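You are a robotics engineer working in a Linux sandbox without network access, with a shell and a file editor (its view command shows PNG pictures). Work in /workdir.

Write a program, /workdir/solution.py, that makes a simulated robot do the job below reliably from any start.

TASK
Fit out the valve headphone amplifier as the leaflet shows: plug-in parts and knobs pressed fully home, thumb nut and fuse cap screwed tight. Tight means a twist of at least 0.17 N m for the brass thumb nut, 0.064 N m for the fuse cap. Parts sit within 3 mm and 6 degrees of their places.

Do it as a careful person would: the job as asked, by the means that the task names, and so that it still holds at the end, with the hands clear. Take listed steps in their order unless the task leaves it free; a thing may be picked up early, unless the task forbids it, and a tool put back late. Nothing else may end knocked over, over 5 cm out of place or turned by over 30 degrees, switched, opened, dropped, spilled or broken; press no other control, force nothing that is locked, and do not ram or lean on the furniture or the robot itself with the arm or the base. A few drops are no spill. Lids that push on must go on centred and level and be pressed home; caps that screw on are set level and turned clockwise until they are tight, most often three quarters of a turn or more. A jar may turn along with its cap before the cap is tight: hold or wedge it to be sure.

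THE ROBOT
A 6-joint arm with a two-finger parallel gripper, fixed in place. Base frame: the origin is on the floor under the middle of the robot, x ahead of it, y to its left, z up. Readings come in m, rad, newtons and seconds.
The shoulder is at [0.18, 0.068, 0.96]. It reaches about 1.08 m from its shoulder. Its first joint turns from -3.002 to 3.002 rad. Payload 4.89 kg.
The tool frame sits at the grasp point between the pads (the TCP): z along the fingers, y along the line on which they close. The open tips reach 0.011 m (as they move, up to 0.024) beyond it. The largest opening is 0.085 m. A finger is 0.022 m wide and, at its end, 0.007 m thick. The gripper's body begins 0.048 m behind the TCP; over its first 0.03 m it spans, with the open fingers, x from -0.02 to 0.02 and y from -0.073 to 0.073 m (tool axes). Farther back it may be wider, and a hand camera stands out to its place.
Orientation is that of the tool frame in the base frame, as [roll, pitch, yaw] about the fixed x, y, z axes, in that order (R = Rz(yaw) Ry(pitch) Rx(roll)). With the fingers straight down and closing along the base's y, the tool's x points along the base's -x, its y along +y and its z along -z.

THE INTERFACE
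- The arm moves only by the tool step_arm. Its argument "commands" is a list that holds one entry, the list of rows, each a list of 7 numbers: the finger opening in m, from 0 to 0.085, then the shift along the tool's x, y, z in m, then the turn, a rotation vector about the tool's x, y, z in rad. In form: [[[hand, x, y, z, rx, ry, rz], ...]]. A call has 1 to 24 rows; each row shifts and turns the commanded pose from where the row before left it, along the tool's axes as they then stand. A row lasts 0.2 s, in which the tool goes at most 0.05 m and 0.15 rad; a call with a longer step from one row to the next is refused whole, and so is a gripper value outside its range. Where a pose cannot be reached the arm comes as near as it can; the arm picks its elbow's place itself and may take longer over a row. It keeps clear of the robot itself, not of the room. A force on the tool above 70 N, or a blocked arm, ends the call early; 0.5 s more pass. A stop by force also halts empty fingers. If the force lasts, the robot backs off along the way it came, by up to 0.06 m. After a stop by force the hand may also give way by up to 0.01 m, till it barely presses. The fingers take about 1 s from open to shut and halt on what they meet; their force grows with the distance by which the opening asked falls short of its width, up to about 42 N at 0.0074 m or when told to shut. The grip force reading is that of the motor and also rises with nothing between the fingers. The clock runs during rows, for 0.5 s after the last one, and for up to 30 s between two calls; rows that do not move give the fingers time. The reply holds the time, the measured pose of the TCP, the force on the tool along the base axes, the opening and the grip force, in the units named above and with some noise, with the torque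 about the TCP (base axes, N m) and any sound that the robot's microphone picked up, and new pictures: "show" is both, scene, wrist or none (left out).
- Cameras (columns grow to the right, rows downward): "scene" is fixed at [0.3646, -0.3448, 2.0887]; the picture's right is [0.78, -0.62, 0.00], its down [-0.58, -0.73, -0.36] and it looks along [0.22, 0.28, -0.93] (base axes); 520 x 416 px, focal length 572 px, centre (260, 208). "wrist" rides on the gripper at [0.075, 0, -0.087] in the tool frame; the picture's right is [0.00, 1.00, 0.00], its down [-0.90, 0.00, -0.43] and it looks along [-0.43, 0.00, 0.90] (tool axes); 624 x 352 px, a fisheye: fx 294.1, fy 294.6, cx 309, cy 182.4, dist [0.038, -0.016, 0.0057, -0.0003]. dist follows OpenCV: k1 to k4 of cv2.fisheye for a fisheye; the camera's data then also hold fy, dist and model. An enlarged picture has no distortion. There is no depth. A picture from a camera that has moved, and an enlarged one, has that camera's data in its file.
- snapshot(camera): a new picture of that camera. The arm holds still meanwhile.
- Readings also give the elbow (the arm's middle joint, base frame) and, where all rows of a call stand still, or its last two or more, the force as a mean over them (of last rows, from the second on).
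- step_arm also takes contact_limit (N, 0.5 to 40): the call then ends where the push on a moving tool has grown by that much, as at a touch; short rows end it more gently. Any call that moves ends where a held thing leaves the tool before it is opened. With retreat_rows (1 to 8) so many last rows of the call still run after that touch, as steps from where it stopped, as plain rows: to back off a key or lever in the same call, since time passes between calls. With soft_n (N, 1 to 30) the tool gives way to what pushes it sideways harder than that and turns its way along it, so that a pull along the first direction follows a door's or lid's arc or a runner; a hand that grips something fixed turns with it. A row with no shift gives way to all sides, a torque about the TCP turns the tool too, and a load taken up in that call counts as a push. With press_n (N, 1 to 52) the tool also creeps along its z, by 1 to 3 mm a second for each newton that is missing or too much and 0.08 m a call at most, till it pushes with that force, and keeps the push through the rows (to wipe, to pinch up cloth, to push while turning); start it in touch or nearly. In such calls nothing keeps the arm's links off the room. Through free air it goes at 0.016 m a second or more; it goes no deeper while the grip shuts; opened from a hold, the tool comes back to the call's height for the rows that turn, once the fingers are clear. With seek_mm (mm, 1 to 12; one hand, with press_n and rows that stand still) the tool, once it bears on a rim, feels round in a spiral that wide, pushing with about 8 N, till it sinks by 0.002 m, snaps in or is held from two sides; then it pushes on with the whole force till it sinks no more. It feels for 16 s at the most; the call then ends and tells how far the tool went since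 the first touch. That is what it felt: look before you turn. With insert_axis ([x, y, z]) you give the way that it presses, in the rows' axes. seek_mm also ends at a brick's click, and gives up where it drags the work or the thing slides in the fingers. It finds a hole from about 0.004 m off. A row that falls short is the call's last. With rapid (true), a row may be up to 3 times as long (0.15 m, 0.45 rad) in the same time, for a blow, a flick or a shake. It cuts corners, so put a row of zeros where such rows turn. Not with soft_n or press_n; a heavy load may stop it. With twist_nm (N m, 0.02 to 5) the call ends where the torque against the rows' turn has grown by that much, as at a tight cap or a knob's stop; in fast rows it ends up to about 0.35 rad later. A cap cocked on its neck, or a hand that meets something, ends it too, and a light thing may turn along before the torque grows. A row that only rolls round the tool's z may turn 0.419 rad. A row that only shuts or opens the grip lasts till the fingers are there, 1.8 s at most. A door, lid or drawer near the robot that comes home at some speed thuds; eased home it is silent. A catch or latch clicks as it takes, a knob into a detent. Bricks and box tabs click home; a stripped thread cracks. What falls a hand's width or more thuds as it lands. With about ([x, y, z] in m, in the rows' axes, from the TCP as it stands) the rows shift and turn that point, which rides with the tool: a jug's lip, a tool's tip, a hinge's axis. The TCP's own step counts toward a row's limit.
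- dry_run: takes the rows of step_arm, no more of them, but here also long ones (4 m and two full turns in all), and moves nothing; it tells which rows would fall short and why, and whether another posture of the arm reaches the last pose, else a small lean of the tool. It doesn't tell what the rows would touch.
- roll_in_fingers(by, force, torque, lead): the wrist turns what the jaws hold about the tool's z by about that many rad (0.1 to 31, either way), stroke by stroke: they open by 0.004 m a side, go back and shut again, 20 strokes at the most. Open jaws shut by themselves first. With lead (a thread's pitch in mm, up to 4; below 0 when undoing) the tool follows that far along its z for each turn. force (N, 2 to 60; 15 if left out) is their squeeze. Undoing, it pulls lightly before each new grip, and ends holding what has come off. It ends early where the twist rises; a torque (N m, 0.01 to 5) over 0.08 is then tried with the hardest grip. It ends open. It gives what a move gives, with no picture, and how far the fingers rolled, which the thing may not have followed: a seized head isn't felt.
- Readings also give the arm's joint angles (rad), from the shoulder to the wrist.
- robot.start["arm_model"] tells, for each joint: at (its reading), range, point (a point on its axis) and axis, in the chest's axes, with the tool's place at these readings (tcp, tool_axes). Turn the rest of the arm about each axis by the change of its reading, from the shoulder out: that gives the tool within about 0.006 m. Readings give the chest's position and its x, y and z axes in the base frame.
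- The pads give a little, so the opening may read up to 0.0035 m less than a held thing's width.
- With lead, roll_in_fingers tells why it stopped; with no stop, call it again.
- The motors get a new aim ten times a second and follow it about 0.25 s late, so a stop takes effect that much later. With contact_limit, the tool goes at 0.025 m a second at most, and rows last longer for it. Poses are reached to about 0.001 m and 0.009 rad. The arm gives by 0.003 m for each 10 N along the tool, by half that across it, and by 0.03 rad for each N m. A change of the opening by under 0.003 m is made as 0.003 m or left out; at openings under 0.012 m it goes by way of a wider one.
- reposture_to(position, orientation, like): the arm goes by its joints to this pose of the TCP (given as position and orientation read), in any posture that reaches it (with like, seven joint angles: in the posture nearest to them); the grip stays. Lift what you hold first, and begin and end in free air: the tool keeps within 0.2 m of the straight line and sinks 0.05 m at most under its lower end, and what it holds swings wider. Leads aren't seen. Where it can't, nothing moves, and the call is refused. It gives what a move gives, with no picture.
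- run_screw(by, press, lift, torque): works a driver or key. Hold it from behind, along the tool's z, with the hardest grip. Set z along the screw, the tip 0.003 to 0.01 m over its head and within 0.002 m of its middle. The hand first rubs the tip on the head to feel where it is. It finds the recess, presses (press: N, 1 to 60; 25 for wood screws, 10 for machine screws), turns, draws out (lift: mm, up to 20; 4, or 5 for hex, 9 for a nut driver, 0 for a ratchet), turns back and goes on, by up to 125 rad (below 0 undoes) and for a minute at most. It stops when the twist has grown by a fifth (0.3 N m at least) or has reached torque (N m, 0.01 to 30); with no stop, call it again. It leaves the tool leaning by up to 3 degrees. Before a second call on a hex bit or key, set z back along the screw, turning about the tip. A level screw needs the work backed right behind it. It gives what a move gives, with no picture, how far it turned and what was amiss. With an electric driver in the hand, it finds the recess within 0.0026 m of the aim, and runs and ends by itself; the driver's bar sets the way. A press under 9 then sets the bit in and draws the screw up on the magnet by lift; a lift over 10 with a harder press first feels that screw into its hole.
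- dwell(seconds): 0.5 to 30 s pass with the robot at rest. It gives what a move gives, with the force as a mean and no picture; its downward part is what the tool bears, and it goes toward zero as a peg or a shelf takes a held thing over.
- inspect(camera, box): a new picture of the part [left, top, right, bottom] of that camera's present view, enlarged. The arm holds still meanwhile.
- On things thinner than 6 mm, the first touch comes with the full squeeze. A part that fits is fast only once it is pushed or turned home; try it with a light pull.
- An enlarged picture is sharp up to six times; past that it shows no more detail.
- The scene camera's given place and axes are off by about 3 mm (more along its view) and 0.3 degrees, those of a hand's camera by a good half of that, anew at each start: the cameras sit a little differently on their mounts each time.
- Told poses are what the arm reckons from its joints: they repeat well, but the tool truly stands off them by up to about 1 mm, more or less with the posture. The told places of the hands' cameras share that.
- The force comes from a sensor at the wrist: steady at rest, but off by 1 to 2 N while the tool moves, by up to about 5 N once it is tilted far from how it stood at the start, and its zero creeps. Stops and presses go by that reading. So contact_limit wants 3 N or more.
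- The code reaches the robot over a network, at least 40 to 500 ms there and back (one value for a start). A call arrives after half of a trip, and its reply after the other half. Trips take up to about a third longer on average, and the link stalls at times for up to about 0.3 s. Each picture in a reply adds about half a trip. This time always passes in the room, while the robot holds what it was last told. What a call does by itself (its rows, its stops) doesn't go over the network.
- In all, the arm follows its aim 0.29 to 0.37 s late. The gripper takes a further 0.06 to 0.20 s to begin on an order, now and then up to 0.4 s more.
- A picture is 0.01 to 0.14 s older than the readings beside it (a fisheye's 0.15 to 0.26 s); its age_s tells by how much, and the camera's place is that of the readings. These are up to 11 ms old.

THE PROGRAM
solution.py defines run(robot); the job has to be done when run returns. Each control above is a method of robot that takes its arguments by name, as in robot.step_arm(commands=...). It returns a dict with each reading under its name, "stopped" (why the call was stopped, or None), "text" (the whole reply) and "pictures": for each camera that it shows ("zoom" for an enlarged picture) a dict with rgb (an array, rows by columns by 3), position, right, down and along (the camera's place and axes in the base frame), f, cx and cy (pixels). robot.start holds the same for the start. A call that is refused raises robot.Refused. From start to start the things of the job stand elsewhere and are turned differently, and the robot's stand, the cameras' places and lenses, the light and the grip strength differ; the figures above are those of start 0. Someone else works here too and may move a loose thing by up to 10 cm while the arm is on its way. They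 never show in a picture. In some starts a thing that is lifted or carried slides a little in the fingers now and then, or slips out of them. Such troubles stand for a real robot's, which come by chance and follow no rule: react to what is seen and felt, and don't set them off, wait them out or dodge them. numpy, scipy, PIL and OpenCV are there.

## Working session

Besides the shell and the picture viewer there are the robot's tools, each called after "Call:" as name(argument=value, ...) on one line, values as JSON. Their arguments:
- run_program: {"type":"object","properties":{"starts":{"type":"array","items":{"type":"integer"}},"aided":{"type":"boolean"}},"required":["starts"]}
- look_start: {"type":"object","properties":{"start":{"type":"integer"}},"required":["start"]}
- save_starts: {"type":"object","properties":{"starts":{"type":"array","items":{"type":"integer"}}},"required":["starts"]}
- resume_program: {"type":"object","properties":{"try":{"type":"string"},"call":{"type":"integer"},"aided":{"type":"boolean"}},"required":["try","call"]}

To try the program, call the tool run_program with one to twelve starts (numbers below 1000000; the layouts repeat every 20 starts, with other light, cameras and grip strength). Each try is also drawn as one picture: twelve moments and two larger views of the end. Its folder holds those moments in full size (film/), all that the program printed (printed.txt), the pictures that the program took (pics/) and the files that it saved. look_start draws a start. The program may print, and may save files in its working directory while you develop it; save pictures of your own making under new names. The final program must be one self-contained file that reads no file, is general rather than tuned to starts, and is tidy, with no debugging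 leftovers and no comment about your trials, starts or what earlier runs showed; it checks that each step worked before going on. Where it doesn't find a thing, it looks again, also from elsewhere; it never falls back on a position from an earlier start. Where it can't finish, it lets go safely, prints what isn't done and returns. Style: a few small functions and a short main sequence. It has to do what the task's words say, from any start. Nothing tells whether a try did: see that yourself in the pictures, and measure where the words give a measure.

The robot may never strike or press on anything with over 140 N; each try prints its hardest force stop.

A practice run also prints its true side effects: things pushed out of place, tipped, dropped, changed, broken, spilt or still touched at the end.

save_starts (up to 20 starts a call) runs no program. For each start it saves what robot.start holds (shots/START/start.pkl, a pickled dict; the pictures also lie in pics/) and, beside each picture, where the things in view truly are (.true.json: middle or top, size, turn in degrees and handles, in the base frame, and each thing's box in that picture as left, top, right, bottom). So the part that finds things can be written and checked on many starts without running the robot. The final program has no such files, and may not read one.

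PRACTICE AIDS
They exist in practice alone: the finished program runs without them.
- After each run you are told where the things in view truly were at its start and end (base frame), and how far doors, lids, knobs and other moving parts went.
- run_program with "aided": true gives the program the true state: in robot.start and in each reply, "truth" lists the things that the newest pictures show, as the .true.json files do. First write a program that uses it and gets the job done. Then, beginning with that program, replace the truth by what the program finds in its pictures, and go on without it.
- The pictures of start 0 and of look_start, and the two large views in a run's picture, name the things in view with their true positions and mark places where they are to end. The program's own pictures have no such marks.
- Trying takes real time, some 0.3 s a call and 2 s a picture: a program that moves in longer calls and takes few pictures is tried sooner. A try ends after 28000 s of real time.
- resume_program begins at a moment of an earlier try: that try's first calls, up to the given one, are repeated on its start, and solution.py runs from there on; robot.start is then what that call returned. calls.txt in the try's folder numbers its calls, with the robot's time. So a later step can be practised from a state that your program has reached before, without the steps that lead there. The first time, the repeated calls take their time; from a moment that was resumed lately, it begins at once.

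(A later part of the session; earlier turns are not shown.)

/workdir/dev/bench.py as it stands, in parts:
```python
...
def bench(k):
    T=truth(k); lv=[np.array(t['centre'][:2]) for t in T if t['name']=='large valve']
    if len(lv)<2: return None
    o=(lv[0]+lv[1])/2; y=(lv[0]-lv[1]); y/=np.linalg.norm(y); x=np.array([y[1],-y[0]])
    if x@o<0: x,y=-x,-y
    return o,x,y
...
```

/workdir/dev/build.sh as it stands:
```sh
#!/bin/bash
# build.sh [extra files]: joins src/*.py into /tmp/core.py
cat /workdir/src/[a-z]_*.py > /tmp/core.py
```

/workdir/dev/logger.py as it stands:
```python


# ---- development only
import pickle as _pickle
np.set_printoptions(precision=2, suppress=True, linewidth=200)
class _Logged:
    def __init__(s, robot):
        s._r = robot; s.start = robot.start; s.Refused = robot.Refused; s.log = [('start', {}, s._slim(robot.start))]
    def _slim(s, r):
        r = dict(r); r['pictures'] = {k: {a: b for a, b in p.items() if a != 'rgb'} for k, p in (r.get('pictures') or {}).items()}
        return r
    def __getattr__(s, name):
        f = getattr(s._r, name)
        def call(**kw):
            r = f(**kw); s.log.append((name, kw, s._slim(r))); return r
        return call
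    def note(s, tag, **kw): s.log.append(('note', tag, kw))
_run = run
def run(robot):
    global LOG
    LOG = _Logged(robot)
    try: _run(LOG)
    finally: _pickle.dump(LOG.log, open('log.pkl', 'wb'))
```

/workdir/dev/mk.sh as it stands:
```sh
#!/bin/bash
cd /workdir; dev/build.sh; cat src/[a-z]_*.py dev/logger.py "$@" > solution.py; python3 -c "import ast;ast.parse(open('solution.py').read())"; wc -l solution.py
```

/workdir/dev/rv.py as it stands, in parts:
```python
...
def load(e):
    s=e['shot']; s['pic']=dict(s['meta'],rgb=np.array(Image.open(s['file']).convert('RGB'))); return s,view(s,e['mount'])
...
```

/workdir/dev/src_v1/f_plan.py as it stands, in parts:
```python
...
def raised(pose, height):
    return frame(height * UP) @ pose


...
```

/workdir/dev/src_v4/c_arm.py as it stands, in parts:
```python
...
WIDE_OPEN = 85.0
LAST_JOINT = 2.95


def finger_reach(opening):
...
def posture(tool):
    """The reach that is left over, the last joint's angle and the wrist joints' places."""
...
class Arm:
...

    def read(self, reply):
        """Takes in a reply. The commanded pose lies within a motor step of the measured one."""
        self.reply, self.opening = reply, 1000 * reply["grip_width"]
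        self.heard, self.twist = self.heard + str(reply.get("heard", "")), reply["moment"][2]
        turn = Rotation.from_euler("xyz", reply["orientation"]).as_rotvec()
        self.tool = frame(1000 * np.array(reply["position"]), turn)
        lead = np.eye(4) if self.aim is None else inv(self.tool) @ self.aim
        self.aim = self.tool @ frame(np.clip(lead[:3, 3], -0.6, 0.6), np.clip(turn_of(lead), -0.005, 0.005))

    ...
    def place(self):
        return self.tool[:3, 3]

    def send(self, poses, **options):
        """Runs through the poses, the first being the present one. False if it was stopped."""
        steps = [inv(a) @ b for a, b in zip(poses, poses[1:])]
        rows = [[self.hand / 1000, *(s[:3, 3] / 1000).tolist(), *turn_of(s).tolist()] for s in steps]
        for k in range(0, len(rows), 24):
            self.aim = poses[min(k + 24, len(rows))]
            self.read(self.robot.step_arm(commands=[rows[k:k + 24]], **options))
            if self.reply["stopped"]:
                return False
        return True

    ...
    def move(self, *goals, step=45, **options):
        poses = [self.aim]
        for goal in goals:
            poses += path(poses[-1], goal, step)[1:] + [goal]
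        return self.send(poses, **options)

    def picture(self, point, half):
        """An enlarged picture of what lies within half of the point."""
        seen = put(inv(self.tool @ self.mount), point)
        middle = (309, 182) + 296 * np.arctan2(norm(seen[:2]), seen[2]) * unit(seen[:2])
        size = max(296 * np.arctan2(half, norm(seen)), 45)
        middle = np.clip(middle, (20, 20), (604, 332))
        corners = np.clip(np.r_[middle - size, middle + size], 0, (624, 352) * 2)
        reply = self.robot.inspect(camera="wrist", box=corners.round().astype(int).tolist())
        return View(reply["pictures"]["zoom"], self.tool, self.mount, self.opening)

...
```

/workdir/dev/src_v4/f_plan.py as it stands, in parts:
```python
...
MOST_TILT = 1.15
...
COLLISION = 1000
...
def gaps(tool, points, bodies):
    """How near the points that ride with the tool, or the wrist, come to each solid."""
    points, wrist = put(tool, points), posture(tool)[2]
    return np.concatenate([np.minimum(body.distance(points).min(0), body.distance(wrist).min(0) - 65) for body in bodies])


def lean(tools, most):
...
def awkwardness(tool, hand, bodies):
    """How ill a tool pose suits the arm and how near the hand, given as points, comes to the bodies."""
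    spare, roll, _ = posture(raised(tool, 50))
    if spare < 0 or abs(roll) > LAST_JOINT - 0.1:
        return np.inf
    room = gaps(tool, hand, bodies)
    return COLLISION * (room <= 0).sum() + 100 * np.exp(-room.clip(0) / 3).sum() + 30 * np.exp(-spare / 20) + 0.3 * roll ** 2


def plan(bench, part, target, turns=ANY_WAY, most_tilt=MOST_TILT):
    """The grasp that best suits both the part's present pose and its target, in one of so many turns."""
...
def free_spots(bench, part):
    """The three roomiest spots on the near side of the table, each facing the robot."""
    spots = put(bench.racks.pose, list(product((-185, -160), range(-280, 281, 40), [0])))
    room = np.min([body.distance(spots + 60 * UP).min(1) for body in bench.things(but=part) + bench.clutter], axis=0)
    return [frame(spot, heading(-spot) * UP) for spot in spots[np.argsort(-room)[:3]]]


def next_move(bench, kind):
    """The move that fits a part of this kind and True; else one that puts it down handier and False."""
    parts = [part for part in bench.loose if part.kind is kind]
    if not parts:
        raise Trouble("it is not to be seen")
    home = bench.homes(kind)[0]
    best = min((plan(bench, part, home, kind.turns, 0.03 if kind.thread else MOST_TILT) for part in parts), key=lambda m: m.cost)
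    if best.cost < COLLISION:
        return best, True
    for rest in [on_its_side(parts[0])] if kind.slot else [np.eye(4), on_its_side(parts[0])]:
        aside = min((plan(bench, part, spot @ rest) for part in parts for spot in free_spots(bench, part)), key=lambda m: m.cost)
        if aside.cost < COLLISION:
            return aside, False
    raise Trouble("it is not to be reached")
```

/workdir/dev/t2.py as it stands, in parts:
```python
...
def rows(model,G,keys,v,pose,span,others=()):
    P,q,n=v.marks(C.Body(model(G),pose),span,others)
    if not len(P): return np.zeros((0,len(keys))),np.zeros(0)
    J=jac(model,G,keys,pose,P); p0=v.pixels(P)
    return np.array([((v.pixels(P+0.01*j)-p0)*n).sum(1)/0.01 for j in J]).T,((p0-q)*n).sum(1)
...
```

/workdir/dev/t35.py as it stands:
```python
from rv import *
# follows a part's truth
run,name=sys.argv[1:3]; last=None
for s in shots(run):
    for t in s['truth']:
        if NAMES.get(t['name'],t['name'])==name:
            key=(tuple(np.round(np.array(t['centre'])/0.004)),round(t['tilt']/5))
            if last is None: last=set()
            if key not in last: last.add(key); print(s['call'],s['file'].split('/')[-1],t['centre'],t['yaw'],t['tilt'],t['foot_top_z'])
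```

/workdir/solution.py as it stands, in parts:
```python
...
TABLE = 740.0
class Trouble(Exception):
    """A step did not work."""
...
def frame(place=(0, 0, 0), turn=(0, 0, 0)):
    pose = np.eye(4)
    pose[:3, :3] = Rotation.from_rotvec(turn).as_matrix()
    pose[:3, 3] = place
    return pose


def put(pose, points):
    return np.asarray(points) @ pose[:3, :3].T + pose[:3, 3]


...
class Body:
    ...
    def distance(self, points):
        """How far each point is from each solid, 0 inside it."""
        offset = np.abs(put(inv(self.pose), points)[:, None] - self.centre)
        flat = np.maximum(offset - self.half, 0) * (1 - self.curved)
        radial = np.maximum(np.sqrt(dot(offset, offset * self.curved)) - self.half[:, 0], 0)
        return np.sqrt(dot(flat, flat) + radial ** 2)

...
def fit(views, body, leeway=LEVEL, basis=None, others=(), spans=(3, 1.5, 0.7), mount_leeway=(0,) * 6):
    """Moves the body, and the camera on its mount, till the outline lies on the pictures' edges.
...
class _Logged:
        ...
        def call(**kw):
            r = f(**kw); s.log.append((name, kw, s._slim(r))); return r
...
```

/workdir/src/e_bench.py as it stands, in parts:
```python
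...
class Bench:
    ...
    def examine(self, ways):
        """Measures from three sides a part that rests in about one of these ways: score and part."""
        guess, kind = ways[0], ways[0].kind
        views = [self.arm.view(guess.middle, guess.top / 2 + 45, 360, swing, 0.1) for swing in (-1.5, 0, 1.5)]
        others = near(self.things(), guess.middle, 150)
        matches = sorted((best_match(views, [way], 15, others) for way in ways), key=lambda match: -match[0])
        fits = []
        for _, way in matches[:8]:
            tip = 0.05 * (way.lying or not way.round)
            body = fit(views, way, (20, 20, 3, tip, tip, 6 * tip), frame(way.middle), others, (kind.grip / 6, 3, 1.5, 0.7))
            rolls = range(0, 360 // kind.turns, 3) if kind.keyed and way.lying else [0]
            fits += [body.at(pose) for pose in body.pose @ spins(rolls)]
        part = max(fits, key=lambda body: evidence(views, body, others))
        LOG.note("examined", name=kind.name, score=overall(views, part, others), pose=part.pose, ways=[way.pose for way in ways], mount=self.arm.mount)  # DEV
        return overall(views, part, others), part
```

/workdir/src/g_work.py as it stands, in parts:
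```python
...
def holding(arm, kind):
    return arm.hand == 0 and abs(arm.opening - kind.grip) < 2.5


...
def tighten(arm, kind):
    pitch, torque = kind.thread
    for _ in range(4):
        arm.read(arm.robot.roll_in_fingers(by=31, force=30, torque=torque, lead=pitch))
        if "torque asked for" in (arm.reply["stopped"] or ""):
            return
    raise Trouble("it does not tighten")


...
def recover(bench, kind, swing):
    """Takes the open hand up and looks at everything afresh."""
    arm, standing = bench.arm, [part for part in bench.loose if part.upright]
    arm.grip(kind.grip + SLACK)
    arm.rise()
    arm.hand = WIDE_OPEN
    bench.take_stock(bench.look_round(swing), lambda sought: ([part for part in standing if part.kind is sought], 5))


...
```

```bash
cd /workdir; cp -r src dev/src_v5; python3 - <<'E'
import re
def sub(f,a,b):
    s=open('src/'+f).read(); assert s.count(a)==1,(f,a,s.count(a)); open('src/'+f,'w').write(s.replace(a,b))

sub('e_bench.py','''            tip = 0.05 * (way.lying or not way.round)
            body = fit(views, way, (20, 20, 3, tip, tip, 6 * tip), frame(way.middle), others, (kind.grip / 6, 3, 1.5, 0.7))
''','''            tip, spans = 0.05 * (way.lying or not way.round), (kind.grip / 6, 3, 1.5, 0.7)
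            body = fit(views, way, (20, 20, 3, tip, tip, 6 * tip), frame(way.middle), others, spans)
''')
sub('f_plan.py','''    points, wrist = put(tool, points), posture(tool)[2]
    return np.concatenate([np.minimum(body.distance(points).min(0), body.distance(wrist).min(0) - 65) for body in bodies])
''','''    points, wrist = put(tool, points), posture(tool)[2]
    return np.concatenate([np.minimum(body.distance(points).min(0), body.distance(wrist).min(0) - WRIST_RADIUS)
                           for body in bodies])
''')
sub('c_arm.py','''LAST_JOINT = 2.95
''','''LAST_JOINT = 2.95
WRIST_RADIUS = 65.0
''')
sub('f_plan.py','''    return COLLISION * (room <= 0).sum() + 100 * np.exp(-room.clip(0) / 3).sum() + 30 * np.exp(-spare / 20) + 0.3 * roll ** 2
''','''    crowding = COLLISION * (room <= 0).sum() + 100 * np.exp(-room.clip(0) / 3).sum()
    return crowding + 30 * np.exp(-spare / 20) + 0.3 * roll ** 2
''')
sub('f_plan.py','''def next_move(bench, kind):''','''def cheapest(moves):
    return min(moves, key=lambda move: move.cost)


def next_move(bench, kind):''')
sub('f_plan.py','''    best = min((plan(bench, part, home, kind.turns, 0.03 if kind.thread else MOST_TILT) for part in parts), key=lambda m: m.cost)
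''','''    best = cheapest(plan(bench, part, home, kind.turns, 0.03 if kind.thread else MOST_TILT) for part in parts)
''')
sub('f_plan.py','''        aside = min((plan(bench, part, spot @ rest) for part in parts for spot in free_spots(bench, part)), key=lambda m: m.cost)
''','''        aside = cheapest(plan(bench, part, spot @ rest) for part in parts for spot in free_spots(bench, part))
''')
sub('c_arm.py','''    def read(self, reply):''','''    def call(self, control, **arguments):
        try:
            return getattr(self.robot, control)(**arguments)
        except self.robot.Refused as refusal:
            raise Trouble(f"the robot refused: {refusal}") from refusal

    def read(self, reply):''')
sub('c_arm.py','''self.read(self.robot.step_arm(commands=[rows[k:k + 24]], **options))''','''self.read(self.call("step_arm", commands=[rows[k:k + 24]], **options))''')
sub('c_arm.py','''self.robot.inspect(camera="wrist", box''','''self.call("inspect", camera="wrist", box''')
sub('g_work.py','''arm.read(arm.robot.roll_in_fingers(by=31,''','''arm.read(arm.call("roll_in_fingers", by=31,''')
sub('g_work.py','''    """Takes the open hand up and looks at everything afresh."""
    arm, standing = bench.arm, [part for part in bench.loose if part.upright]
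''','''    """Lets go of what is still held, once it rests, takes the hand up and looks at everything afresh."""
    arm, standing = bench.arm, [part for part in bench.loose if part.upright]
    if holding(arm, kind):
        arm.move(raised(arm.aim, TABLE - arm.place[2]), step=2.5, contact_limit=4)
''')
E
dev/final.sh; python3 - <<'E'
import ast,re
src=open('/workdir/solution.py').read(); t=ast.parse(src)
names=set()
for n in ast.walk(t):
    if isinstance(n,(ast.FunctionDef,ast.ClassDef)): names.add(n.name)
    if isinstance(n,ast.Name) and isinstance(n.ctx,ast.Store): names.add(n.id)
    if isinstance(n,ast.alias): names.add((n.asname or n.name))
print([n for n in names if len(re.findall(r'\b'+n+r'\b',src))<2])
for f in ast.walk(t):
    if isinstance(f,ast.FunctionDef):
        st={n.id for n in ast.walk(f) if isinstance(n,ast.Name) and isinstance(n.ctx,ast.Store)}|{a.arg for a in f.args.args}
        ld={n.id for n in ast.walk(f) if isinstance(n,ast.Name) and isinstance(n.ctx,ast.Load)}
        if st-ld-{'_','self'}: print(f.name,st-ld)
        if f.end_lineno-f.lineno>19: print('long',f.name,f.end_lineno-f.lineno+1)
print(re.findall(r'"(\w+)": \(',src)); 
for c in re.findall(r'"(\w+)": \(',src): 
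    if src.count('"%s"'%c)<2: print('unused colour',c)
E
```

```text
1155 solution.py
['run']
long strokes 25
long fit 28
long plan 21
long pick 21
['any', 'vivid', 'leaf', 'black', 'white', 'steel', 'cream', 'green', 'blue', 'red', 'copper', 'brown', 'wood', 'brass']
```

```bash
cd /workdir; dev/mk.sh
```

```text
1194 solution.py
```

Call:
run_program(starts=[45,143,160,161,162,163,164,165,166,167,168,169], aided=true)

```text
start 45: the program ran to its end; ended at 907 s after 344 calls; force stops 0; side effects: none; picture: runs/023_start45/film.png
truly, at the start (base frame, m): amplifier chassis middle [0.754, 0.021, 0.797], turned 4.0 degrees; valve screen middle [0.806, 0.335, 0.778], turned -177.0 degrees; valve screen middle [0.638, 0.287, 0.778], turned 154.0 degrees; transformer cover middle [0.616, 0.202, 0.766], turned 164.0 degrees; fuse middle [0.695, 0.24, 0.778], turned -90.0 degrees; large valve middle [0.87, 0.24, 0.815], turned -90.0 degrees; small valve middle [0.81, 0.24, 0.796], turned -90.0 degrees; capacitor middle [0.752, 0.24, 0.791], turned -90.0 degrees; control knob middle [0.823, -0.246, 0.749], turned -49.0 degrees; large valve middle [0.87, -0.19, 0.815], turned -90.0 degrees; small valve middle [0.81, -0.19, 0.796], turned -90.0 degrees; capacitor middle [0.752, -0.19, 0.791], turned -90.0 degrees; control knob middle [0.571, 0.097, 0.749], turned 151.0 degrees; brass thumb nut middle [0.693, -0.11, 0.747], turned -70.0 degrees; fuse cap middle [0.807, -0.114, 0.752], turned 170.0 degrees; jack adapter middle [0.695, -0.19, 0.77], turned -90.0 degrees
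truly, at the end (base frame, m): amplifier chassis middle [0.754, 0.021, 0.797], turned 4.0 degrees; valve screen middle [0.862, 0.021, 0.828], turned 126.0 degrees; valve screen middle [0.647, 0.007, 0.828], turned 143.0 degrees; transformer cover middle [0.75, 0.071, 0.816], turned 4.0 degrees; large valve middle [0.85, 0.083, 0.846], turned -176.0 degrees; small valve middle [0.862, 0.02, 0.828], turned -86.0 degrees; capacitor middle [0.806, 0.023, 0.822], turned -176.0 degrees; control knob middle [0.696, -0.045, 0.803], turned -15.0 degrees; large valve middle [0.651, 0.069, 0.846], turned -86.0 degrees; small valve middle [0.647, 0.006, 0.828], turned -86.0 degrees; capacitor middle [0.702, 0.016, 0.822], turned 4.0 degrees; control knob middle [0.82, -0.037, 0.803], turned -161.0 degrees; brass thumb nut middle [0.75, 0.071, 0.85], turned -10.0 degrees; fuse cap middle [0.755, 0.007, 0.816], turned 164.0 degrees; jack adapter middle [0.758, -0.043, 0.818], turned -116.0 degrees; amplifier leaflet middle [1.025, 0.047, 0.873], turned -88.0 degrees
transformer cover: it sits askew in the fingers

start 143: the program ran to its end; ended at 786 s after 307 calls; force stops 0; side effects: none; picture: runs/023_start143/film.png
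truly, at the start (base frame, m): amplifier chassis middle [0.491, -0.603, 0.797], turned -133.0 degrees; valve screen middle [0.476, -0.42, 0.778], turned -117.0 degrees; valve screen middle [0.35, -0.395, 0.778], turned -108.0 degrees; transformer cover middle [0.545, -0.25, 0.766], turned 128.0 degrees; large valve middle [0.679, -0.481, 0.815], turned -135.0 degrees; small valve middle [0.636, -0.438, 0.796], turned -135.0 degrees; capacitor middle [0.595, -0.397, 0.791], turned -135.0 degrees; control knob middle [0.711, -0.388, 0.749], turned 180.0 degrees; large valve middle [0.375, -0.785, 0.815], turned -135.0 degrees; small valve middle [0.332, -0.742, 0.796], turned -135.0 degrees; capacitor middle [0.291, -0.701, 0.791], turned -135.0 degrees; control knob middle [0.327, -0.534, 0.749], turned 132.0 degrees; brass thumb nut middle [0.404, -0.435, 0.747], turned -7.0 degrees; fuse cap middle [0.171, -0.605, 0.752], turned -74.0 degrees; jack adapter middle [0.251, -0.661, 0.77], turned -135.0 degrees; peg tier middle [0.668, -0.166, 0.756], turned -135.0 degrees
truly, at the end (base frame, m): amplifier chassis middle [0.491, -0.604, 0.797], turned -133.0 degrees; valve screen middle [0.412, -0.677, 0.828], turned -162.0 degrees; valve screen middle [0.56, -0.519, 0.828], turned -119.0 degrees; transformer cover middle [0.528, -0.638, 0.816], turned 136.0 degrees; large valve middle [0.6, -0.568, 0.846], turned -133.0 degrees; small valve middle [0.559, -0.519, 0.828], turned 137.0 degrees; capacitor middle [0.454, -0.64, 0.822], turned -133.0 degrees; control knob middle [0.404, -0.606, 0.803], turned 107.0 degrees; large valve middle [0.463, -0.714, 0.846], turned -133.0 degrees; small valve middle [0.412, -0.677, 0.828], turned 137.0 degrees; capacitor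 middle [0.525, -0.564, 0.822], turned -133.0 degrees; control knob middle [0.489, -0.516, 0.803], turned 163.0 degrees; brass thumb nut middle [0.528, -0.638, 0.85], turned -43.0 degrees; fuse cap middle [0.481, -0.594, 0.816], turned -20.0 degrees; jack adapter middle [0.445, -0.56, 0.818], turned -103.0 degrees; amplifier leaflet middle [0.641, -0.769, 0.873], turned -135.0 degrees

start 160: the program ran to its end; ended at 873 s after 306 calls; force stops 0; side effects: none; picture: runs/023_start160/film.png
truly, at the start (base frame, m): amplifier chassis middle [0.818, -0.032, 0.797], turned -87.0 degrees; valve screen middle [0.718, 0.282, 0.778], turned 59.0 degrees; valve screen middle [0.661, -0.158, 0.778], turned 156.0 degrees; transformer cover middle [0.643, 0.281, 0.766], turned -150.0 degrees; large valve middle [0.87, 0.19, 0.815], turned -90.0 degrees; small valve middle [0.81, 0.19, 0.796], turned -90.0 degrees; capacitor middle [0.752, 0.19, 0.791], turned -90.0 degrees; control knob middle [0.647, -0.097, 0.749], turned -131.0 degrees; large valve middle [0.87, -0.24, 0.815], turned -90.0 degrees; small valve middle [0.81, -0.24, 0.796], turned -90.0 degrees; capacitor middle [0.752, -0.24, 0.791], turned -90.0 degrees; control knob middle [0.65, 0.016, 0.749], turned -97.0 degrees; brass thumb nut middle [0.602, -0.244, 0.747], turned -62.0 degrees; fuse cap middle [0.643, 0.072, 0.752], turned -7.0 degrees; jack adapter middle [0.695, -0.24, 0.77], turned -90.0 degrees
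truly, at the end (base frame, m): amplifier chassis middle [0.818, -0.032, 0.797], turned -87.0 degrees; valve screen middle [0.815, -0.14, 0.828], turned 2.0 degrees; valve screen middle [0.806, 0.075, 0.828], turned 144.0 degrees; transformer cover middle [0.868, -0.03, 0.816], turned -177.0 degrees; large valve middle [0.869, 0.071, 0.846], turned -87.0 degrees; small valve middle [0.805, 0.076, 0.828], turned -177.0 degrees; capacitor middle [0.819, -0.084, 0.822], turned -87.0 degrees; control knob middle [0.759, -0.097, 0.803], turned -142.0 degrees; large valve middle [0.878, -0.129, 0.846], turned -87.0 degrees; small valve middle [0.815, -0.14, 0.828], turned -177.0 degrees; capacitor middle [0.814, 0.02, 0.822], turned -87.0 degrees; control knob middle [0.754, 0.027, 0.803], turned -80.0 degrees; brass thumb nut middle [0.868, -0.029, 0.85], turned -46.0 degrees; fuse cap middle [0.804, -0.032, 0.816], turned 43.0 degrees; jack adapter middle [0.755, -0.035, 0.818], turned -73.0 degrees; amplifier leaflet middle [1.038, -0.014, 0.873], turned -90.0 degrees

start 161: the program ran to its end; ended at 933 s after 308 calls; force stops 0; side effects: none; picture: runs/023_start161/film.png
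truly, at the start (base frame, m): amplifier chassis middle [0.783, -0.126, 0.797], turned 91.0 degrees; valve screen middle [0.599, -0.069, 0.778], turned -122.0 degrees; valve screen middle [0.606, -0.002, 0.778], turned -58.0 degrees; transformer cover middle [0.635, -0.146, 0.766], turned 77.0 degrees; large valve middle [0.82, 0.09, 0.815], turned -90.0 degrees; small valve middle [0.76, 0.09, 0.796], turned -90.0 degrees; capacitor middle [0.702, 0.09, 0.791], turned -90.0 degrees; control knob middle [0.539, -0.403, 0.749], turned 108.0 degrees; large valve middle [0.82, -0.34, 0.815], turned -90.0 degrees; small valve middle [0.76, -0.34, 0.796], turned -90.0 degrees; capacitor middle [0.702, -0.34, 0.791], turned -90.0 degrees; control knob middle [0.549, -0.183, 0.749], turned -32.0 degrees; brass thumb nut middle [0.661, -0.061, 0.747], turned 113.0 degrees; fuse cap middle [0.659, -0.279, 0.752], turned -70.0 degrees; jack adapter middle [0.645, -0.34, 0.77], turned -90.0 degrees
truly, at the end (base frame, m): amplifier chassis middle [0.783, -0.126, 0.797], turned 91.0 degrees; valve screen middle [0.792, -0.235, 0.828], turned -121.0 degrees; valve screen middle [0.79, -0.019, 0.828], turned -103.0 degrees; transformer cover middle [0.733, -0.127, 0.816], turned 90.0 degrees; large valve middle [0.729, -0.227, 0.846], turned -89.0 degrees; small valve middle [0.792, -0.234, 0.828], turned -179.0 degrees; capacitor middle [0.785, -0.074, 0.822], turned -89.0 degrees; control knob middle [0.844, -0.063, 0.803], turned 139.0 degrees; large valve middle [0.727, -0.027, 0.846], turned -89.0 degrees; small valve middle [0.79, -0.018, 0.828], turned -179.0 degrees; capacitor middle [0.786, -0.178, 0.822], turned -89.0 degrees; control knob middle [0.846, -0.187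, 0.803], turned -1.0 degrees; brass thumb nut middle [0.733, -0.127, 0.85], turned 101.0 degrees; fuse cap middle [0.797, -0.126, 0.816], turned 42.0 degrees; jack adapter middle [0.847, -0.126, 0.818], turned -59.0 degrees; amplifier leaflet middle [0.995, -0.144, 0.873], turned -90.0 degrees

start 162: the program ran to its end; ended at 837 s after 304 calls; force stops 1, the hardest at 70 N; side effects: none; picture: runs/023_start162/film.png
truly, at the start (base frame, m): amplifier chassis middle [0.813, -0.128, 0.797], turned -96.0 degrees; valve screen middle [0.657, 0.113, 0.778], turned -142.0 degrees; valve screen middle [0.656, -0.105, 0.778], turned -31.0 degrees; transformer cover middle [0.844, 0.188, 0.766], turned 19.0 degrees; large valve middle [0.87, 0.09, 0.815], turned -90.0 degrees; small valve middle [0.81, 0.09, 0.796], turned -90.0 degrees; capacitor middle [0.752, 0.09, 0.791], turned -90.0 degrees; control knob middle [0.619, -0.191, 0.749], turned 40.0 degrees; large valve middle [0.87, -0.34, 0.815], turned -90.0 degrees; small valve middle [0.81, -0.34, 0.796], turned -90.0 degrees; capacitor middle [0.752, -0.34, 0.791], turned -90.0 degrees; control knob middle [0.697, -0.398, 0.749], turned 158.0 degrees; brass thumb nut middle [0.615, 0.008, 0.747], turned -55.0 degrees; fuse cap middle [0.677, -0.183, 0.752], turned 113.0 degrees; jack adapter middle [0.695, -0.34, 0.77], turned -90.0 degrees; pillar middle [0.69, -0.525, 0.83], turned -90.0 degrees
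truly, at the end (base frame, m): amplifier chassis middle [0.814, -0.128, 0.797], turned -96.0 degrees; valve screen middle [0.795, -0.234, 0.828], turned -178.0 degrees; valve screen middle [0.817, -0.019, 0.828], turned -52.0 degrees; transformer cover middle [0.863, -0.133, 0.816], turned -6.0 degrees; large valve middle [0.879, -0.034, 0.846], turned -96.0 degrees; small valve middle [0.817, -0.019, 0.828], turned 174.0 degrees; capacitor middle [0.806, -0.179, 0.822], turned -96.0 degrees; control knob middle [0.758, -0.06, 0.803], turned 64.0 degrees; small valve middle [0.795, -0.234, 0.828], turned 174.0 degrees; capacitor middle [0.817, -0.076, 0.822], turned -96.0 degrees; control knob middle [0.746, -0.183, 0.803], turned -148.0 degrees; brass thumb nut middle [0.863, -0.133, 0.85], turned -68.0 degrees; fuse cap middle [0.8, -0.126, 0.816], turned 138.0 degrees; jack adapter middle [0.75, -0.121, 0.818], turned -66.0 degrees; amplifier leaflet middle [1.04, -0.091, 0.873], turned -90.0 degrees; fir tree middle [0.745, -0.455, 0.772], turned -90.0 degrees

start 163: the program ran to its end; ended at 837 s after 306 calls; force stops 0; side effects: none; picture: runs/023_start163/film.png
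truly, at the start (base frame, m): amplifier chassis middle [0.491, -0.603, 0.797], turned -133.0 degrees; valve screen middle [0.476, -0.42, 0.778], turned -117.0 degrees; valve screen middle [0.35, -0.395, 0.778], turned -108.0 degrees; transformer cover middle [0.545, -0.25, 0.766], turned 128.0 degrees; fuse middle [0.555, -0.357, 0.778], turned -135.0 degrees; large valve middle [0.679, -0.481, 0.815], turned -135.0 degrees; small valve middle [0.636, -0.438, 0.796], turned -135.0 degrees; capacitor middle [0.595, -0.397, 0.791], turned -135.0 degrees; control knob middle [0.711, -0.388, 0.749], turned 180.0 degrees; large valve middle [0.375, -0.785, 0.815], turned -135.0 degrees; small valve middle [0.332, -0.742, 0.796], turned -135.0 degrees; capacitor middle [0.291, -0.701, 0.791], turned -135.0 degrees; control knob middle [0.327, -0.534, 0.749], turned 132.0 degrees; brass thumb nut middle [0.404, -0.435, 0.747], turned -7.0 degrees; fuse cap middle [0.171, -0.605, 0.752], turned -74.0 degrees; jack adapter middle [0.251, -0.661, 0.77], turned -135.0 degrees
truly, at the end (base frame, m): amplifier chassis middle [0.491, -0.604, 0.797], turned -133.0 degrees; valve screen middle [0.411, -0.677, 0.828], turned -160.0 degrees; valve screen middle [0.559, -0.52, 0.828], turned -121.0 degrees; transformer cover middle [0.527, -0.638, 0.816], turned 136.0 degrees; large valve middle [0.6, -0.568, 0.846], turned -133.0 degrees; small valve middle [0.559, -0.519, 0.828], turned 137.0 degrees; capacitor middle [0.454, -0.64, 0.822], turned -133.0 degrees; control knob middle [0.404, -0.606, 0.803], turned 107.0 degrees; large valve middle [0.463, -0.714, 0.846], turned -133.0 degrees; small valve middle [0.412, -0.677, 0.828], turned 137.0 degrees; capacitor middle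 [0.525, -0.564, 0.822], turned -133.0 degrees; control knob middle [0.489, -0.516, 0.803], turned 163.0 degrees; brass thumb nut middle [0.528, -0.638, 0.85], turned -43.0 degrees; fuse cap middle [0.481, -0.594, 0.816], turned -18.0 degrees; jack adapter middle [0.445, -0.56, 0.818], turned -103.0 degrees; amplifier leaflet middle [0.641, -0.769, 0.873], turned -135.0 degrees

start 164: the program ran to its end; ended at 850 s after 306 calls; force stops 0; side effects: none; picture: runs/023_start164/film.png
truly, at the start (base frame, m): amplifier chassis middle [0.766, -0.008, 0.797], turned -88.0 degrees; valve screen middle [0.782, 0.333, 0.778], turned -170.0 degrees; valve screen middle [0.619, -0.129, 0.778], turned -108.0 degrees; transformer cover middle [0.607, 0.07, 0.766], turned -110.0 degrees; fuse middle [0.645, 0.24, 0.778], turned -90.0 degrees; large valve middle [0.82, 0.24, 0.815], turned -90.0 degrees; small valve middle [0.76, 0.24, 0.796], turned -90.0 degrees; capacitor middle [0.702, 0.24, 0.791], turned -90.0 degrees; control knob middle [0.584, -0.069, 0.749], turned -128.0 degrees; large valve middle [0.82, -0.19, 0.815], turned -90.0 degrees; small valve middle [0.76, -0.19, 0.796], turned -90.0 degrees; capacitor middle [0.702, -0.19, 0.791], turned -90.0 degrees; control knob middle [0.631, 0.181, 0.749], turned 148.0 degrees; brass thumb nut middle [0.553, -0.127, 0.747], turned 38.0 degrees; fuse cap middle [0.801, -0.285, 0.752], turned 160.0 degrees; jack adapter middle [0.645, -0.19, 0.77], turned -90.0 degrees
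truly, at the end (base frame, m): amplifier chassis middle [0.766, -0.008, 0.797], turned -88.0 degrees; valve screen middle [0.761, -0.116, 0.828], turned 72.0 degrees; valve screen middle [0.754, 0.1, 0.828], turned -106.0 degrees; transformer cover middle [0.816, -0.006, 0.816], turned -88.0 degrees; small valve middle [0.754, 0.1, 0.828], turned -178.0 degrees; capacitor middle [0.766, -0.06, 0.822], turned -88.0 degrees; control knob middle [0.702, 0.052, 0.803], turned -111.0 degrees; large valve middle [0.817, 0.094, 0.846], turned -88.0 degrees; small valve middle [0.762, -0.116, 0.828], turned -178.0 degrees; capacitor middle [0.762, 0.044, 0.822], turned -88.0 degrees; control knob middle [0.706, -0.072, 0.803], turned 45.0 degrees; brass thumb nut middle [0.816, -0.006, 0.85], turned 16.0 degrees; fuse cap middle [0.752, -0.009, 0.816], turned -126.0 degrees; jack adapter middle [0.702, -0.01, 0.818], turned -73.0 degrees; amplifier leaflet middle [0.976, 0.047, 0.873], turned -89.0 degrees; fir tree middle [0.695, -0.305, 0.772], turned -90.0 degrees

start 165: the program ran to its end; ended at 800 s after 306 calls; force stops 0; side effects: none; picture: runs/023_start165/film.png
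truly, at the start (base frame, m): amplifier chassis middle [0.754, 0.021, 0.797], turned 4.0 degrees; valve screen middle [0.806, 0.335, 0.778], turned -177.0 degrees; valve screen middle [0.638, 0.287, 0.778], turned 154.0 degrees; transformer cover middle [0.616, 0.201, 0.766], turned 164.0 degrees; large valve middle [0.87, 0.24, 0.815], turned -90.0 degrees; small valve middle [0.81, 0.24, 0.796], turned -90.0 degrees; capacitor middle [0.752, 0.24, 0.791], turned -90.0 degrees; control knob middle [0.823, -0.247, 0.749], turned -49.0 degrees; large valve middle [0.87, -0.19, 0.815], turned -90.0 degrees; small valve middle [0.81, -0.19, 0.796], turned -90.0 degrees; capacitor middle [0.752, -0.19, 0.791], turned -90.0 degrees; control knob middle [0.571, 0.097, 0.749], turned 151.0 degrees; brass thumb nut middle [0.693, -0.11, 0.747], turned -70.0 degrees; fuse cap middle [0.807, -0.114, 0.752], turned 170.0 degrees; jack adapter middle [0.695, -0.19, 0.77], turned -90.0 degrees
truly, at the end (base frame, m): amplifier chassis middle [0.754, 0.021, 0.797], turned 4.0 degrees; valve screen middle [0.862, 0.019, 0.828], turned 126.0 degrees; valve screen middle [0.646, 0.006, 0.828], turned 143.0 degrees; transformer cover middle [0.75, 0.07, 0.816], turned 4.0 degrees; large valve middle [0.85, 0.082, 0.846], turned -176.0 degrees; small valve middle [0.862, 0.019, 0.828], turned -86.0 degrees; capacitor middle [0.806, 0.022, 0.822], turned -176.0 degrees; control knob middle [0.696, -0.045, 0.803], turned -15.0 degrees; large valve middle [0.65, 0.069, 0.846], turned -86.0 degrees; small valve middle [0.647, 0.006, 0.828], turned -86.0 degrees; capacitor middle [0.702, 0.015, 0.822], turned 4.0 degrees; control knob middle [0.82, -0.037, 0.803], turned -161.0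 degrees; brass thumb nut middle [0.751, 0.071, 0.85], turned -3.0 degrees; fuse cap middle [0.755, 0.007, 0.816], turned 166.0 degrees; jack adapter middle [0.758, -0.043, 0.818], turned -116.0 degrees; amplifier leaflet middle [1.025, 0.047, 0.873], turned -88.0 degrees

start 166: the program ran to its end; ended at 827 s after 325 calls; force stops 0; side effects: none; picture: runs/023_start166/film.png
truly, at the start (base frame, m): amplifier chassis middle [0.764, -0.103, 0.797], turned -90.0 degrees; valve screen middle [0.897, 0.202, 0.778], turned 118.0 degrees; valve screen middle [0.83, 0.09, 0.778], turned -9.0 degrees; transformer cover middle [0.602, -0.061, 0.766], turned 90.0 degrees; large valve middle [0.82, 0.14, 0.815], turned -90.0 degrees; small valve middle [0.76, 0.14, 0.796], turned -90.0 degrees; capacitor middle [0.702, 0.14, 0.791], turned -90.0 degrees; control knob middle [0.749, -0.381, 0.749], turned -16.0 degrees; large valve middle [0.82, -0.29, 0.815], turned -90.0 degrees; small valve middle [0.76, -0.29, 0.796], turned -90.0 degrees; capacitor middle [0.702, -0.29, 0.791], turned -90.0 degrees; control knob middle [0.547, -0.282, 0.749], turned 72.0 degrees; brass thumb nut middle [0.553, 0.072, 0.747], turned 1.0 degrees; fuse cap middle [0.842, -0.403, 0.752], turned -8.0 degrees; jack adapter middle [0.645, -0.29, 0.77], turned -90.0 degrees; peg tier middle [0.59, 0.355, 0.756], turned -90.0 degrees
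truly, at the end (base frame, m): amplifier chassis middle [0.764, -0.103, 0.797], turned -90.0 degrees; valve screen middle [0.757, -0.211, 0.828], turned 28.0 degrees; valve screen middle [0.756, 0.005, 0.828], turned 21.0 degrees; transformer cover middle [0.815, -0.103, 0.816], turned 90.0 degrees; large valve middle [0.819, -0.003, 0.846], turned -90.0 degrees; small valve middle [0.756, 0.005, 0.828], turned -180.0 degrees; capacitor middle [0.763, -0.155, 0.822], turned -90.0 degrees; control knob middle [0.703, -0.165, 0.803], turned 104.0 degrees; large valve middle [0.82, -0.203, 0.846], turned -90.0 degrees; small valve middle [0.757, -0.211, 0.828], turned -180.0 degrees; capacitor middle [0.762, -0.051, 0.822], turned -90.0 degrees; control knob middle [0.702, -0.041, 0.803], turned 117.0 degrees; brass thumb nut middle [0.814, -0.103, 0.85], turned -4.0 degrees; fuse cap middle [0.75, -0.103, 0.816], turned 104.0 degrees; jack adapter middle [0.701, -0.103, 0.818], turned -75.0 degrees; amplifier leaflet middle [0.975, -0.161, 0.873], turned -88.0 degrees

start 167: the program ran to its end; ended at 858 s after 305 calls; force stops 0; side effects: none; picture: runs/023_start167/film.png
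truly, at the start (base frame, m): amplifier chassis middle [0.473, -0.697, 0.797], turned 40.0 degrees; valve screen middle [0.283, -0.53, 0.778], turned -154.0 degrees; valve screen middle [0.434, -0.42, 0.778], turned 140.0 degrees; transformer cover middle [0.322, -0.614, 0.766], turned 64.0 degrees; large valve middle [0.643, -0.587, 0.815], turned -135.0 degrees; small valve middle [0.601, -0.544, 0.796], turned -135.0 degrees; capacitor middle [0.56, -0.503, 0.791], turned -135.0 degrees; control knob middle [0.393, -0.564, 0.749], turned 34.0 degrees; large valve middle [0.339, -0.891, 0.815], turned -135.0 degrees; small valve middle [0.297, -0.849, 0.796], turned -135.0 degrees; capacitor middle [0.256, -0.808, 0.791], turned -135.0 degrees; control knob middle [0.275, -0.703, 0.749], turned 125.0 degrees; brass thumb nut middle [0.582, -0.391, 0.747], turned 10.0 degrees; fuse cap middle [0.18, -0.71, 0.752], turned -45.0 degrees; jack adapter middle [0.216, -0.767, 0.77], turned -135.0 degrees; fir tree middle [0.12, -0.834, 0.772], turned -135.0 degrees
truly, at the end (base frame, m): amplifier chassis middle [0.473, -0.697, 0.797], turned 40.0 degrees; valve screen middle [0.561, -0.634, 0.828], turned 171.0 degrees; valve screen middle [0.395, -0.772, 0.828], turned 89.0 degrees; transformer cover middle [0.441, -0.659, 0.816], turned 40.0 degrees; large valve middle [0.361, -0.718, 0.846], turned -140.0 degrees; small valve middle [0.395, -0.772, 0.828], turned 130.0 degrees; capacitor middle [0.434, -0.732, 0.822], turned -140.0 degrees; control knob middle [0.465, -0.784, 0.803], turned 42.0 degrees; large valve middle [0.515, -0.59, 0.846], turned -140.0 degrees; small valve middle [0.561, -0.634, 0.828], turned -50.0 degrees; capacitor middle [0.514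, -0.665, 0.822], turned -140.0 degrees; control knob middle [0.56, -0.705, 0.803], turned 45.0 degrees; brass thumb nut middle [0.441, -0.658, 0.85], turned 13.0 degrees; fuse cap middle [0.482, -0.707, 0.816], turned -13.0 degrees; jack adapter middle [0.514, -0.746, 0.818], turned -111.0 degrees; amplifier leaflet middle [0.611, -0.858, 0.873], turned -135.0 degrees

start 168: the program ran to its end; ended at 867 s after 308 calls; force stops 0; side effects: none; picture: runs/023_start168/film.png
truly, at the start (base frame, m): amplifier chassis middle [0.489, -0.499, 0.797], turned -143.0 degrees; valve screen middle [0.451, -0.234, 0.778], turned -109.0 degrees; valve screen middle [0.572, -0.177, 0.778], turned -94.0 degrees; transformer cover middle [0.73, -0.337, 0.766], turned -116.0 degrees; fuse middle [0.555, -0.286, 0.778], turned -135.0 degrees; large valve middle [0.679, -0.41, 0.815], turned -135.0 degrees; small valve middle [0.636, -0.368, 0.796], turned -135.0 degrees; capacitor middle [0.595, -0.327, 0.791], turned -135.0 degrees; control knob middle [0.285, -0.711, 0.749], turned -159.0 degrees; large valve middle [0.375, -0.714, 0.815], turned -135.0 degrees; small valve middle [0.332, -0.672, 0.796], turned -135.0 degrees; capacitor middle [0.291, -0.631, 0.791], turned -135.0 degrees; control knob middle [0.253, -0.475, 0.749], turned -92.0 degrees; brass thumb nut middle [0.233, -0.532, 0.747], turned -122.0 degrees; fuse cap middle [0.365, -0.645, 0.752], turned -10.0 degrees; jack adapter middle [0.251, -0.59, 0.77], turned -135.0 degrees
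truly, at the end (base frame, m): amplifier chassis middle [0.489, -0.499, 0.797], turned -143.0 degrees; valve screen middle [0.571, -0.428, 0.828], turned -159.0 degrees; valve screen middle [0.397, -0.557, 0.828], turned -162.0 degrees; transformer cover middle [0.518, -0.539, 0.816], turned 127.0 degrees; large valve middle [0.602, -0.483, 0.846], turned -143.0 degrees; small valve middle [0.571, -0.428, 0.828], turned -53.0 degrees; capacitor middle [0.446, -0.528, 0.822], turned -143.0 degrees; control knob middle [0.402, -0.486, 0.803], turned -91.0 degrees; large valve middle [0.441, -0.602, 0.846], turned -143.0 degrees; small valve middle [0.397, -0.557, 0.828], turned 127.0 degrees; capacitor middle [0.529, -0.466, 0.822], turned -143.0 degrees; control knob middle [0.502, -0.412, 0.803], turned -40.0 degrees; brass thumb nut middle [0.519, -0.539, 0.85], turned -122.0 degrees; fuse cap middle [0.481, -0.487, 0.816], turned 75.0 degrees; jack adapter middle [0.451, -0.447, 0.818], turned -99.0 degrees; amplifier leaflet middle [0.638, -0.668, 0.873], turned -135.0 degrees

start 169: the program ran to its end; ended at 824 s after 305 calls; force stops 0; side effects: none; picture: runs/023_start169/film.png
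truly, at the start (base frame, m): amplifier chassis middle [0.523, 0.426, 0.797], turned -42.0 degrees; valve screen middle [0.386, 0.363, 0.778], turned -142.0 degrees; valve screen middle [0.416, 0.26, 0.778], turned -80.0 degrees; transformer cover middle [0.19, 0.499, 0.766], turned -133.0 degrees; fuse middle [0.286, 0.484, 0.778], turned -45.0 degrees; large valve middle [0.41, 0.608, 0.815], turned -45.0 degrees; small valve middle [0.368, 0.566, 0.796], turned -45.0 degrees; capacitor middle [0.327, 0.525, 0.791], turned -45.0 degrees; control knob middle [0.679, 0.187, 0.749], turned -125.0 degrees; large valve middle [0.714, 0.304, 0.815], turned -45.0 degrees; small valve middle [0.672, 0.262, 0.796], turned -45.0 degrees; capacitor middle [0.631, 0.221, 0.791], turned -45.0 degrees; control knob middle [0.519, 0.178, 0.749], turned 7.0 degrees; brass thumb nut middle [0.245, 0.402, 0.747], turned 25.0 degrees; fuse cap middle [0.307, 0.424, 0.752], turned 27.0 degrees; jack adapter middle [0.59, 0.18, 0.77], turned -45.0 degrees
truly, at the end (base frame, m): amplifier chassis middle [0.523, 0.426, 0.797], turned -42.0 degrees; valve screen middle [0.597, 0.347, 0.828], turned 176.0 degrees; valve screen middle [0.437, 0.492, 0.828], turned -92.0 degrees; transformer cover middle [0.556, 0.462, 0.816], turned -132.0 degrees; large valve middle [0.634, 0.399, 0.846], turned -42.0 degrees; small valve middle [0.437, 0.492, 0.828], turned -132.0 degrees; capacitor middle [0.56, 0.389, 0.822], turned -42.0 degrees; control knob middle [0.527, 0.338, 0.803], turned -63.0 degrees; large valve middle [0.486, 0.534, 0.846], turned -42.0 degrees; small valve middle [0.597, 0.347, 0.828], turned -132.0 degrees; capacitor middle [0.483, 0.459, 0.822], turned -42.0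 degrees; control knob middle [0.435, 0.421, 0.803], turned 54.0 degrees; brass thumb nut middle [0.556, 0.463, 0.85], turned 8.0 degrees; fuse cap middle [0.513, 0.415, 0.816], turned 118.0 degrees; jack adapter middle [0.48, 0.378, 0.818], turned -13.0 degrees; amplifier leaflet middle [0.681, 0.575, 0.873], turned -45.0 degrees
```

```bash
cd /workdir/dev; python3 - <<'E'
import pickle,glob
for f in sorted(glob.glob('../runs/0[12][0-9]_*/log.pkl')):
    c=-1; last=None
    for n,kw,r in pickle.load(open(f,'rb')):
        if n=='note':
            if kw=='plan': last=r['name']
            continue
        c+=1
        s=r.get('stopped') or ''
        if '70' in s or 'blocked' in s or 'force limit' in s: print(f[8:20],c,last,n,{k:v for k,v in kw.items() if k not in('commands','insert_axis')},s[:110])
E
python3 sm.py 023_start45 | head -7 | cut -c1-330; python3 sm.py 023_start166 | cut -c1-300 | awk 'length>175'
```

```text
016_start119 775 jack adapter step_arm {'press_n': 38} stopped in row 10: the force on the tool passed its limit at 70 N (the readings are from after the stop); the 
023_start162 299 jack adapter step_arm {'press_n': 39} stopped in row 3: the force on the tool passed its limit at 70 N (the readings are from after the stop); the c
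023_start45

 19 traver p 0 see 0.93 d1 T(0,0,-0/0) hand 0.19>0.29 y-0.0 z5.7 T(-0,14,-5/65) !!it sits askew in the fingers
     exam transformer cover 0.84 tilt90 T(0,0,1/90)
 62 traver p60 see 0.89 d0 T(0,0,1/90) hand 0.78>0.93 y0.3 z-0.6 T(0,0,0/0) ch 0.80 0.2,-0.0,-0.2 g0.4 seat -0.1,-0.6,0.4  done 0.86>0.88 dz0.2
 80 thunut p 0 see 0.80 d0 T(-1,-1,0/0) hand 0.78>0.81 y0.0 z0.0 T(1,-0,0/0) ch 0.84 -0.4,-0.0,0.1 g6.0 seat -0.2,0.1,6.0  done 0.68>0.83 dz-1.2
100 fususe p 7 see 0.85 d0 T(0,-1,0/0) hand 0.80>0.82 y0.0 z0.1 T(-0,-0,1/1) ch 0.86 0.5,0.4,-0.0 g0.0 seat -0.6,0.2,0.0  done 0.71>0.83 dz1.1
255 knonob p 0 see 0.91 d1 T(0,1,-0/0) hand 0.83>0.84 y0.0 z-0.1 T(-1,1,-0/0) ch 0.79 -1.3,-0.9,0.6 g11.1 g0.7 seat 0.4,-0.1,0.9  thumb 0.2,-0.2,-1.0 snap done 0.86>0.88 dz-0.7
279 knonob p 7 see 0.92 d2 T(-0,1,-0/0) hand 0.85>0.78 y-0.0 z-0.3 T(-0,1,-0/1) ch 0.79 -0.3,-0.4,0.1 g9.7 g1.2 seat -0.1,-0.2,1.5  thumb -0.5,-0.4,-0.8 snap done 0.89>0.89 dz0.0
```

```bash
cd /workdir/dev; python3 rv.py 023_start162 293 304 | cut -c1-200; python3 sm.py 023_start166 | cut -c1-60 | tr '\n' '|' | cut -c1-1000; echo; python3 rv.py 023_start45 19 40 | grep -v note | cut -c1-150; python3 t35.py 023_start45 'transformer cover' | head -20 | cut -c1-160
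```

```text
293 inspect
    note chassis {'score': 0.86, 'point': array([ 750.26, -120.25,  822.  ])}
294 step 6 {} t 819.9 [ 749.7 -120.   887.3] F [-0.2, 0.2, 0.2] w 11.7  
295 step 16 {'contact_limit': 4} t 822.3 [ 749.9 -120.1  869.5] F [0.5, -0.4, -3.5] w 11.7  stopped in row 9: the force on the tool changed by as much as was asked; the commanded pose now lies on the 
    note touch {'gap': 16.64}
296 step 10 {'press_n': 12} t 825.1 [ 750.3 -120.3  863.7] F [-2.5, 1.1, 11.6] w 11.7  
    note touch {'gap': 10.84}
297 step 6 {'press_n': 21} t 827.1 [ 750.4 -120.2  858.5] F [-2.2, -0.1, 12.5] w 11.7  
298 step 6 {'press_n': 30} t 829.1 [ 751.3 -120.6  847.8] F [-3.6, 0.6, 22.5] w 11.7 snap 
299 step 6 {'press_n': 39} t 830.1 [ 751.5 -120.7  845.4] F [-3.5, 0.7, 0.6] w 11.7  stopped in row 3: the force on the tool passed its limit at 70 N (the readings are from after the stop); the comman
300 step 5 {'press_n': 2} t 831.9 [ 751.4 -120.7  845.4] F [-0.9, 0.0, 2.9] w 11.7  
    note seat {'name': 'jack adapter', 'off': array([ 1.71, -0.7 , -7.46]), 'heard': 'snap'}
301 step 3 {} t 833.7 [ 752.5 -120.7  844.7] F [-0.3, 0.0, 0.0] w 24.6  
302 step 4 {} t 835.3 [ 751.4 -120.5  895.6] F [-0.1, 0.6, -0.1] w 24.6  
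303 inspect
    note done {'name': 'jack adapter', 'score': 0.76, 'after': 0.93, 'dz': 1.38}
304 step 3 {} t 837.1 [ 751.5 -120.6  980.2] F [-0.2, 0.9, -0.4] w 24.6  
023_start166|| 19 traver p 0 see 0.91 d1 T(-1,1,-0/0) hand 0.75>0.90 y0.0 | 35 thunut p 0 see 0.83 d2 T(-1,1,0/0) hand 0.81>0.85 y-0.0 | 54 fususe p 7 see 0.83 d1 T(-1,1,0/0) hand 0.81>0.84 y0.0 z| 70 fuscap p14 see 0.87 d2 T(0,2,0/0)|     exam fuse cap 0.76 tilt0 T(-1,1,-0/0)| 89 fuscap p 0 see 0.89 d1 T(-0,1,-0/0) hand 0.77>0.80 y0.0 |106 captor p 0 see 0.91 d2 T(-0,1,-0/0) hand 0.83>0.85 y-0.0|125 captor p 0 see 0.90 d1 T(-1,1,-0/0) hand 0.84>0.86 y0.0 |144 smalve p 0 see 0.86 d2 T(-1,1,-1/0) hand 0.81>0.81 y-0.0|163 smalve p 0 see 0.87 d2 T(-1,2,-1/0) hand 0.80>0.84 y-0.0|182 valeen p 0 see 0.84 d2 T(-1,2,0/0) hand 0.91>0.90 y0.0 z|199 valeen p 0 see 0.86 d1 T(-1,1,0/0) hand 0.89>0.89 y-0.0 |217 larlve p 0 see 0.74 d1 T(-1,1,-0/0) hand 0.73>0.73 y0.0 |236 larlve p 0 see 0.74 d1 T(-0,1,-0/0) hand 0.70>0.73 y0.0 |255 knonob p 0 see 0.91 d1 T(0,1,-0/0) hand 0.83>0.84 y0.0 z|279 knonob p 7 see 0.92 d2 T(-0,1,-0/0) hand 0.85>0.78 y-0.0|304 jacter p 0 see 0.93 d1 T(-0,1,-0/0) hand 0.82>0

19 inspect
20 step 11 {} t 59.4 [616.  201.9 847.7] F [0.8, 0.5, 0.2] w 68.3  
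21 inspect
22 step 2 {} t 60.9 [615.9 201.1 820.2] F [0.0, -0.5, 0.4] w 68.3  
23 step 2 {'contact_limit': 6} t 63.5 [616.  201.1 777.2] F [-0.3, 0.7, 0.3] w 68.3  
24 step 3 {} t 65.3 [616.  201.1 777.4] F [0.3, 0.5, 0.6] w 55.9  
25 step 4 {'contact_limit': 15} t 67.0 [616.  201.  797.4] F [0.1, -0.1, -0.5] w 55.9  
26 step 24 {} t 73.6 [712.5 107.4 909.7] F [0.3, 0.1, -1.2] w 55.9  
27 step 10 {} t 76.2 [751.4  73.4 900.4] F [0.0, 5.6, 15.3] w 55.9  
28 step 2 {} t 77.3 [751.2  71.  895.3] F [0.1, 2.9, 19.5] w 55.9  
29 inspect
30 step 24 {} t 83.9 [631.2 184.4 899.9] F [0.0, -0.2, -1.1] w 55.9  
31 step 10 {} t 86.6 [614.8 199.7 789.7] F [-0.9, 0.9, 7.0] w 55.9  
32 step 10 {'contact_limit': 4} t 87.6 [615.1 199.7 788.6] F [-0.7, 0.7, -1.3] w 55.9  stopped in row 2: the force on the tool changed by as much as w
33 step 3 {'press_n': 1} t 89.0 [614.2 198.5 788.6] F [0.3, -0.4, -0.8] w 55.9  
34 step 3 {} t 90.8 [614.2 198.5 787.7] F [0.3, 0.5, 0.0] w 68.3  
35 step 5 {} t 92.5 [614.5 198.6 858.1] F [0.1, 0.0, -0.6] w 68.3  
36 step 4 {} t 93.9 [614.4 198.5 979.7] F [0.0, 0.0, 0.2] w 68.3  
37 step 3 {} t 95.2 [614.6 198.6 979.6] F [-0.1, -0.2, 0.3] w 68.3  
38 step 2 {} t 96.3 [614.6 198.5 979.6] F [-0.2, -0.1, 0.0] w 68.3  
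39 step 8 {} t 98.5 [ 648.2  254.4 1023.8] F [-0.1, -0.1, 0.1] w 85.2  
40 inspect
2 002_zoom.png [0.616, 0.202, 0.766] 164.0 0 [0.74, 0.793]
29 036_zoom.png [0.751, 0.084, 0.879] 4.0 65 [0.843, 0.916]
40 050_zoom.png [0.611, 0.188, 0.768] 162.0 90 [0.74, 0.796]
73 090_zoom.png [0.751, 0.071, 0.882] 3.0 0 [0.855, 0.909]
80 098_zoom.png [0.751, 0.071, 0.816] 3.0 0 [0.79, 0.843]
```

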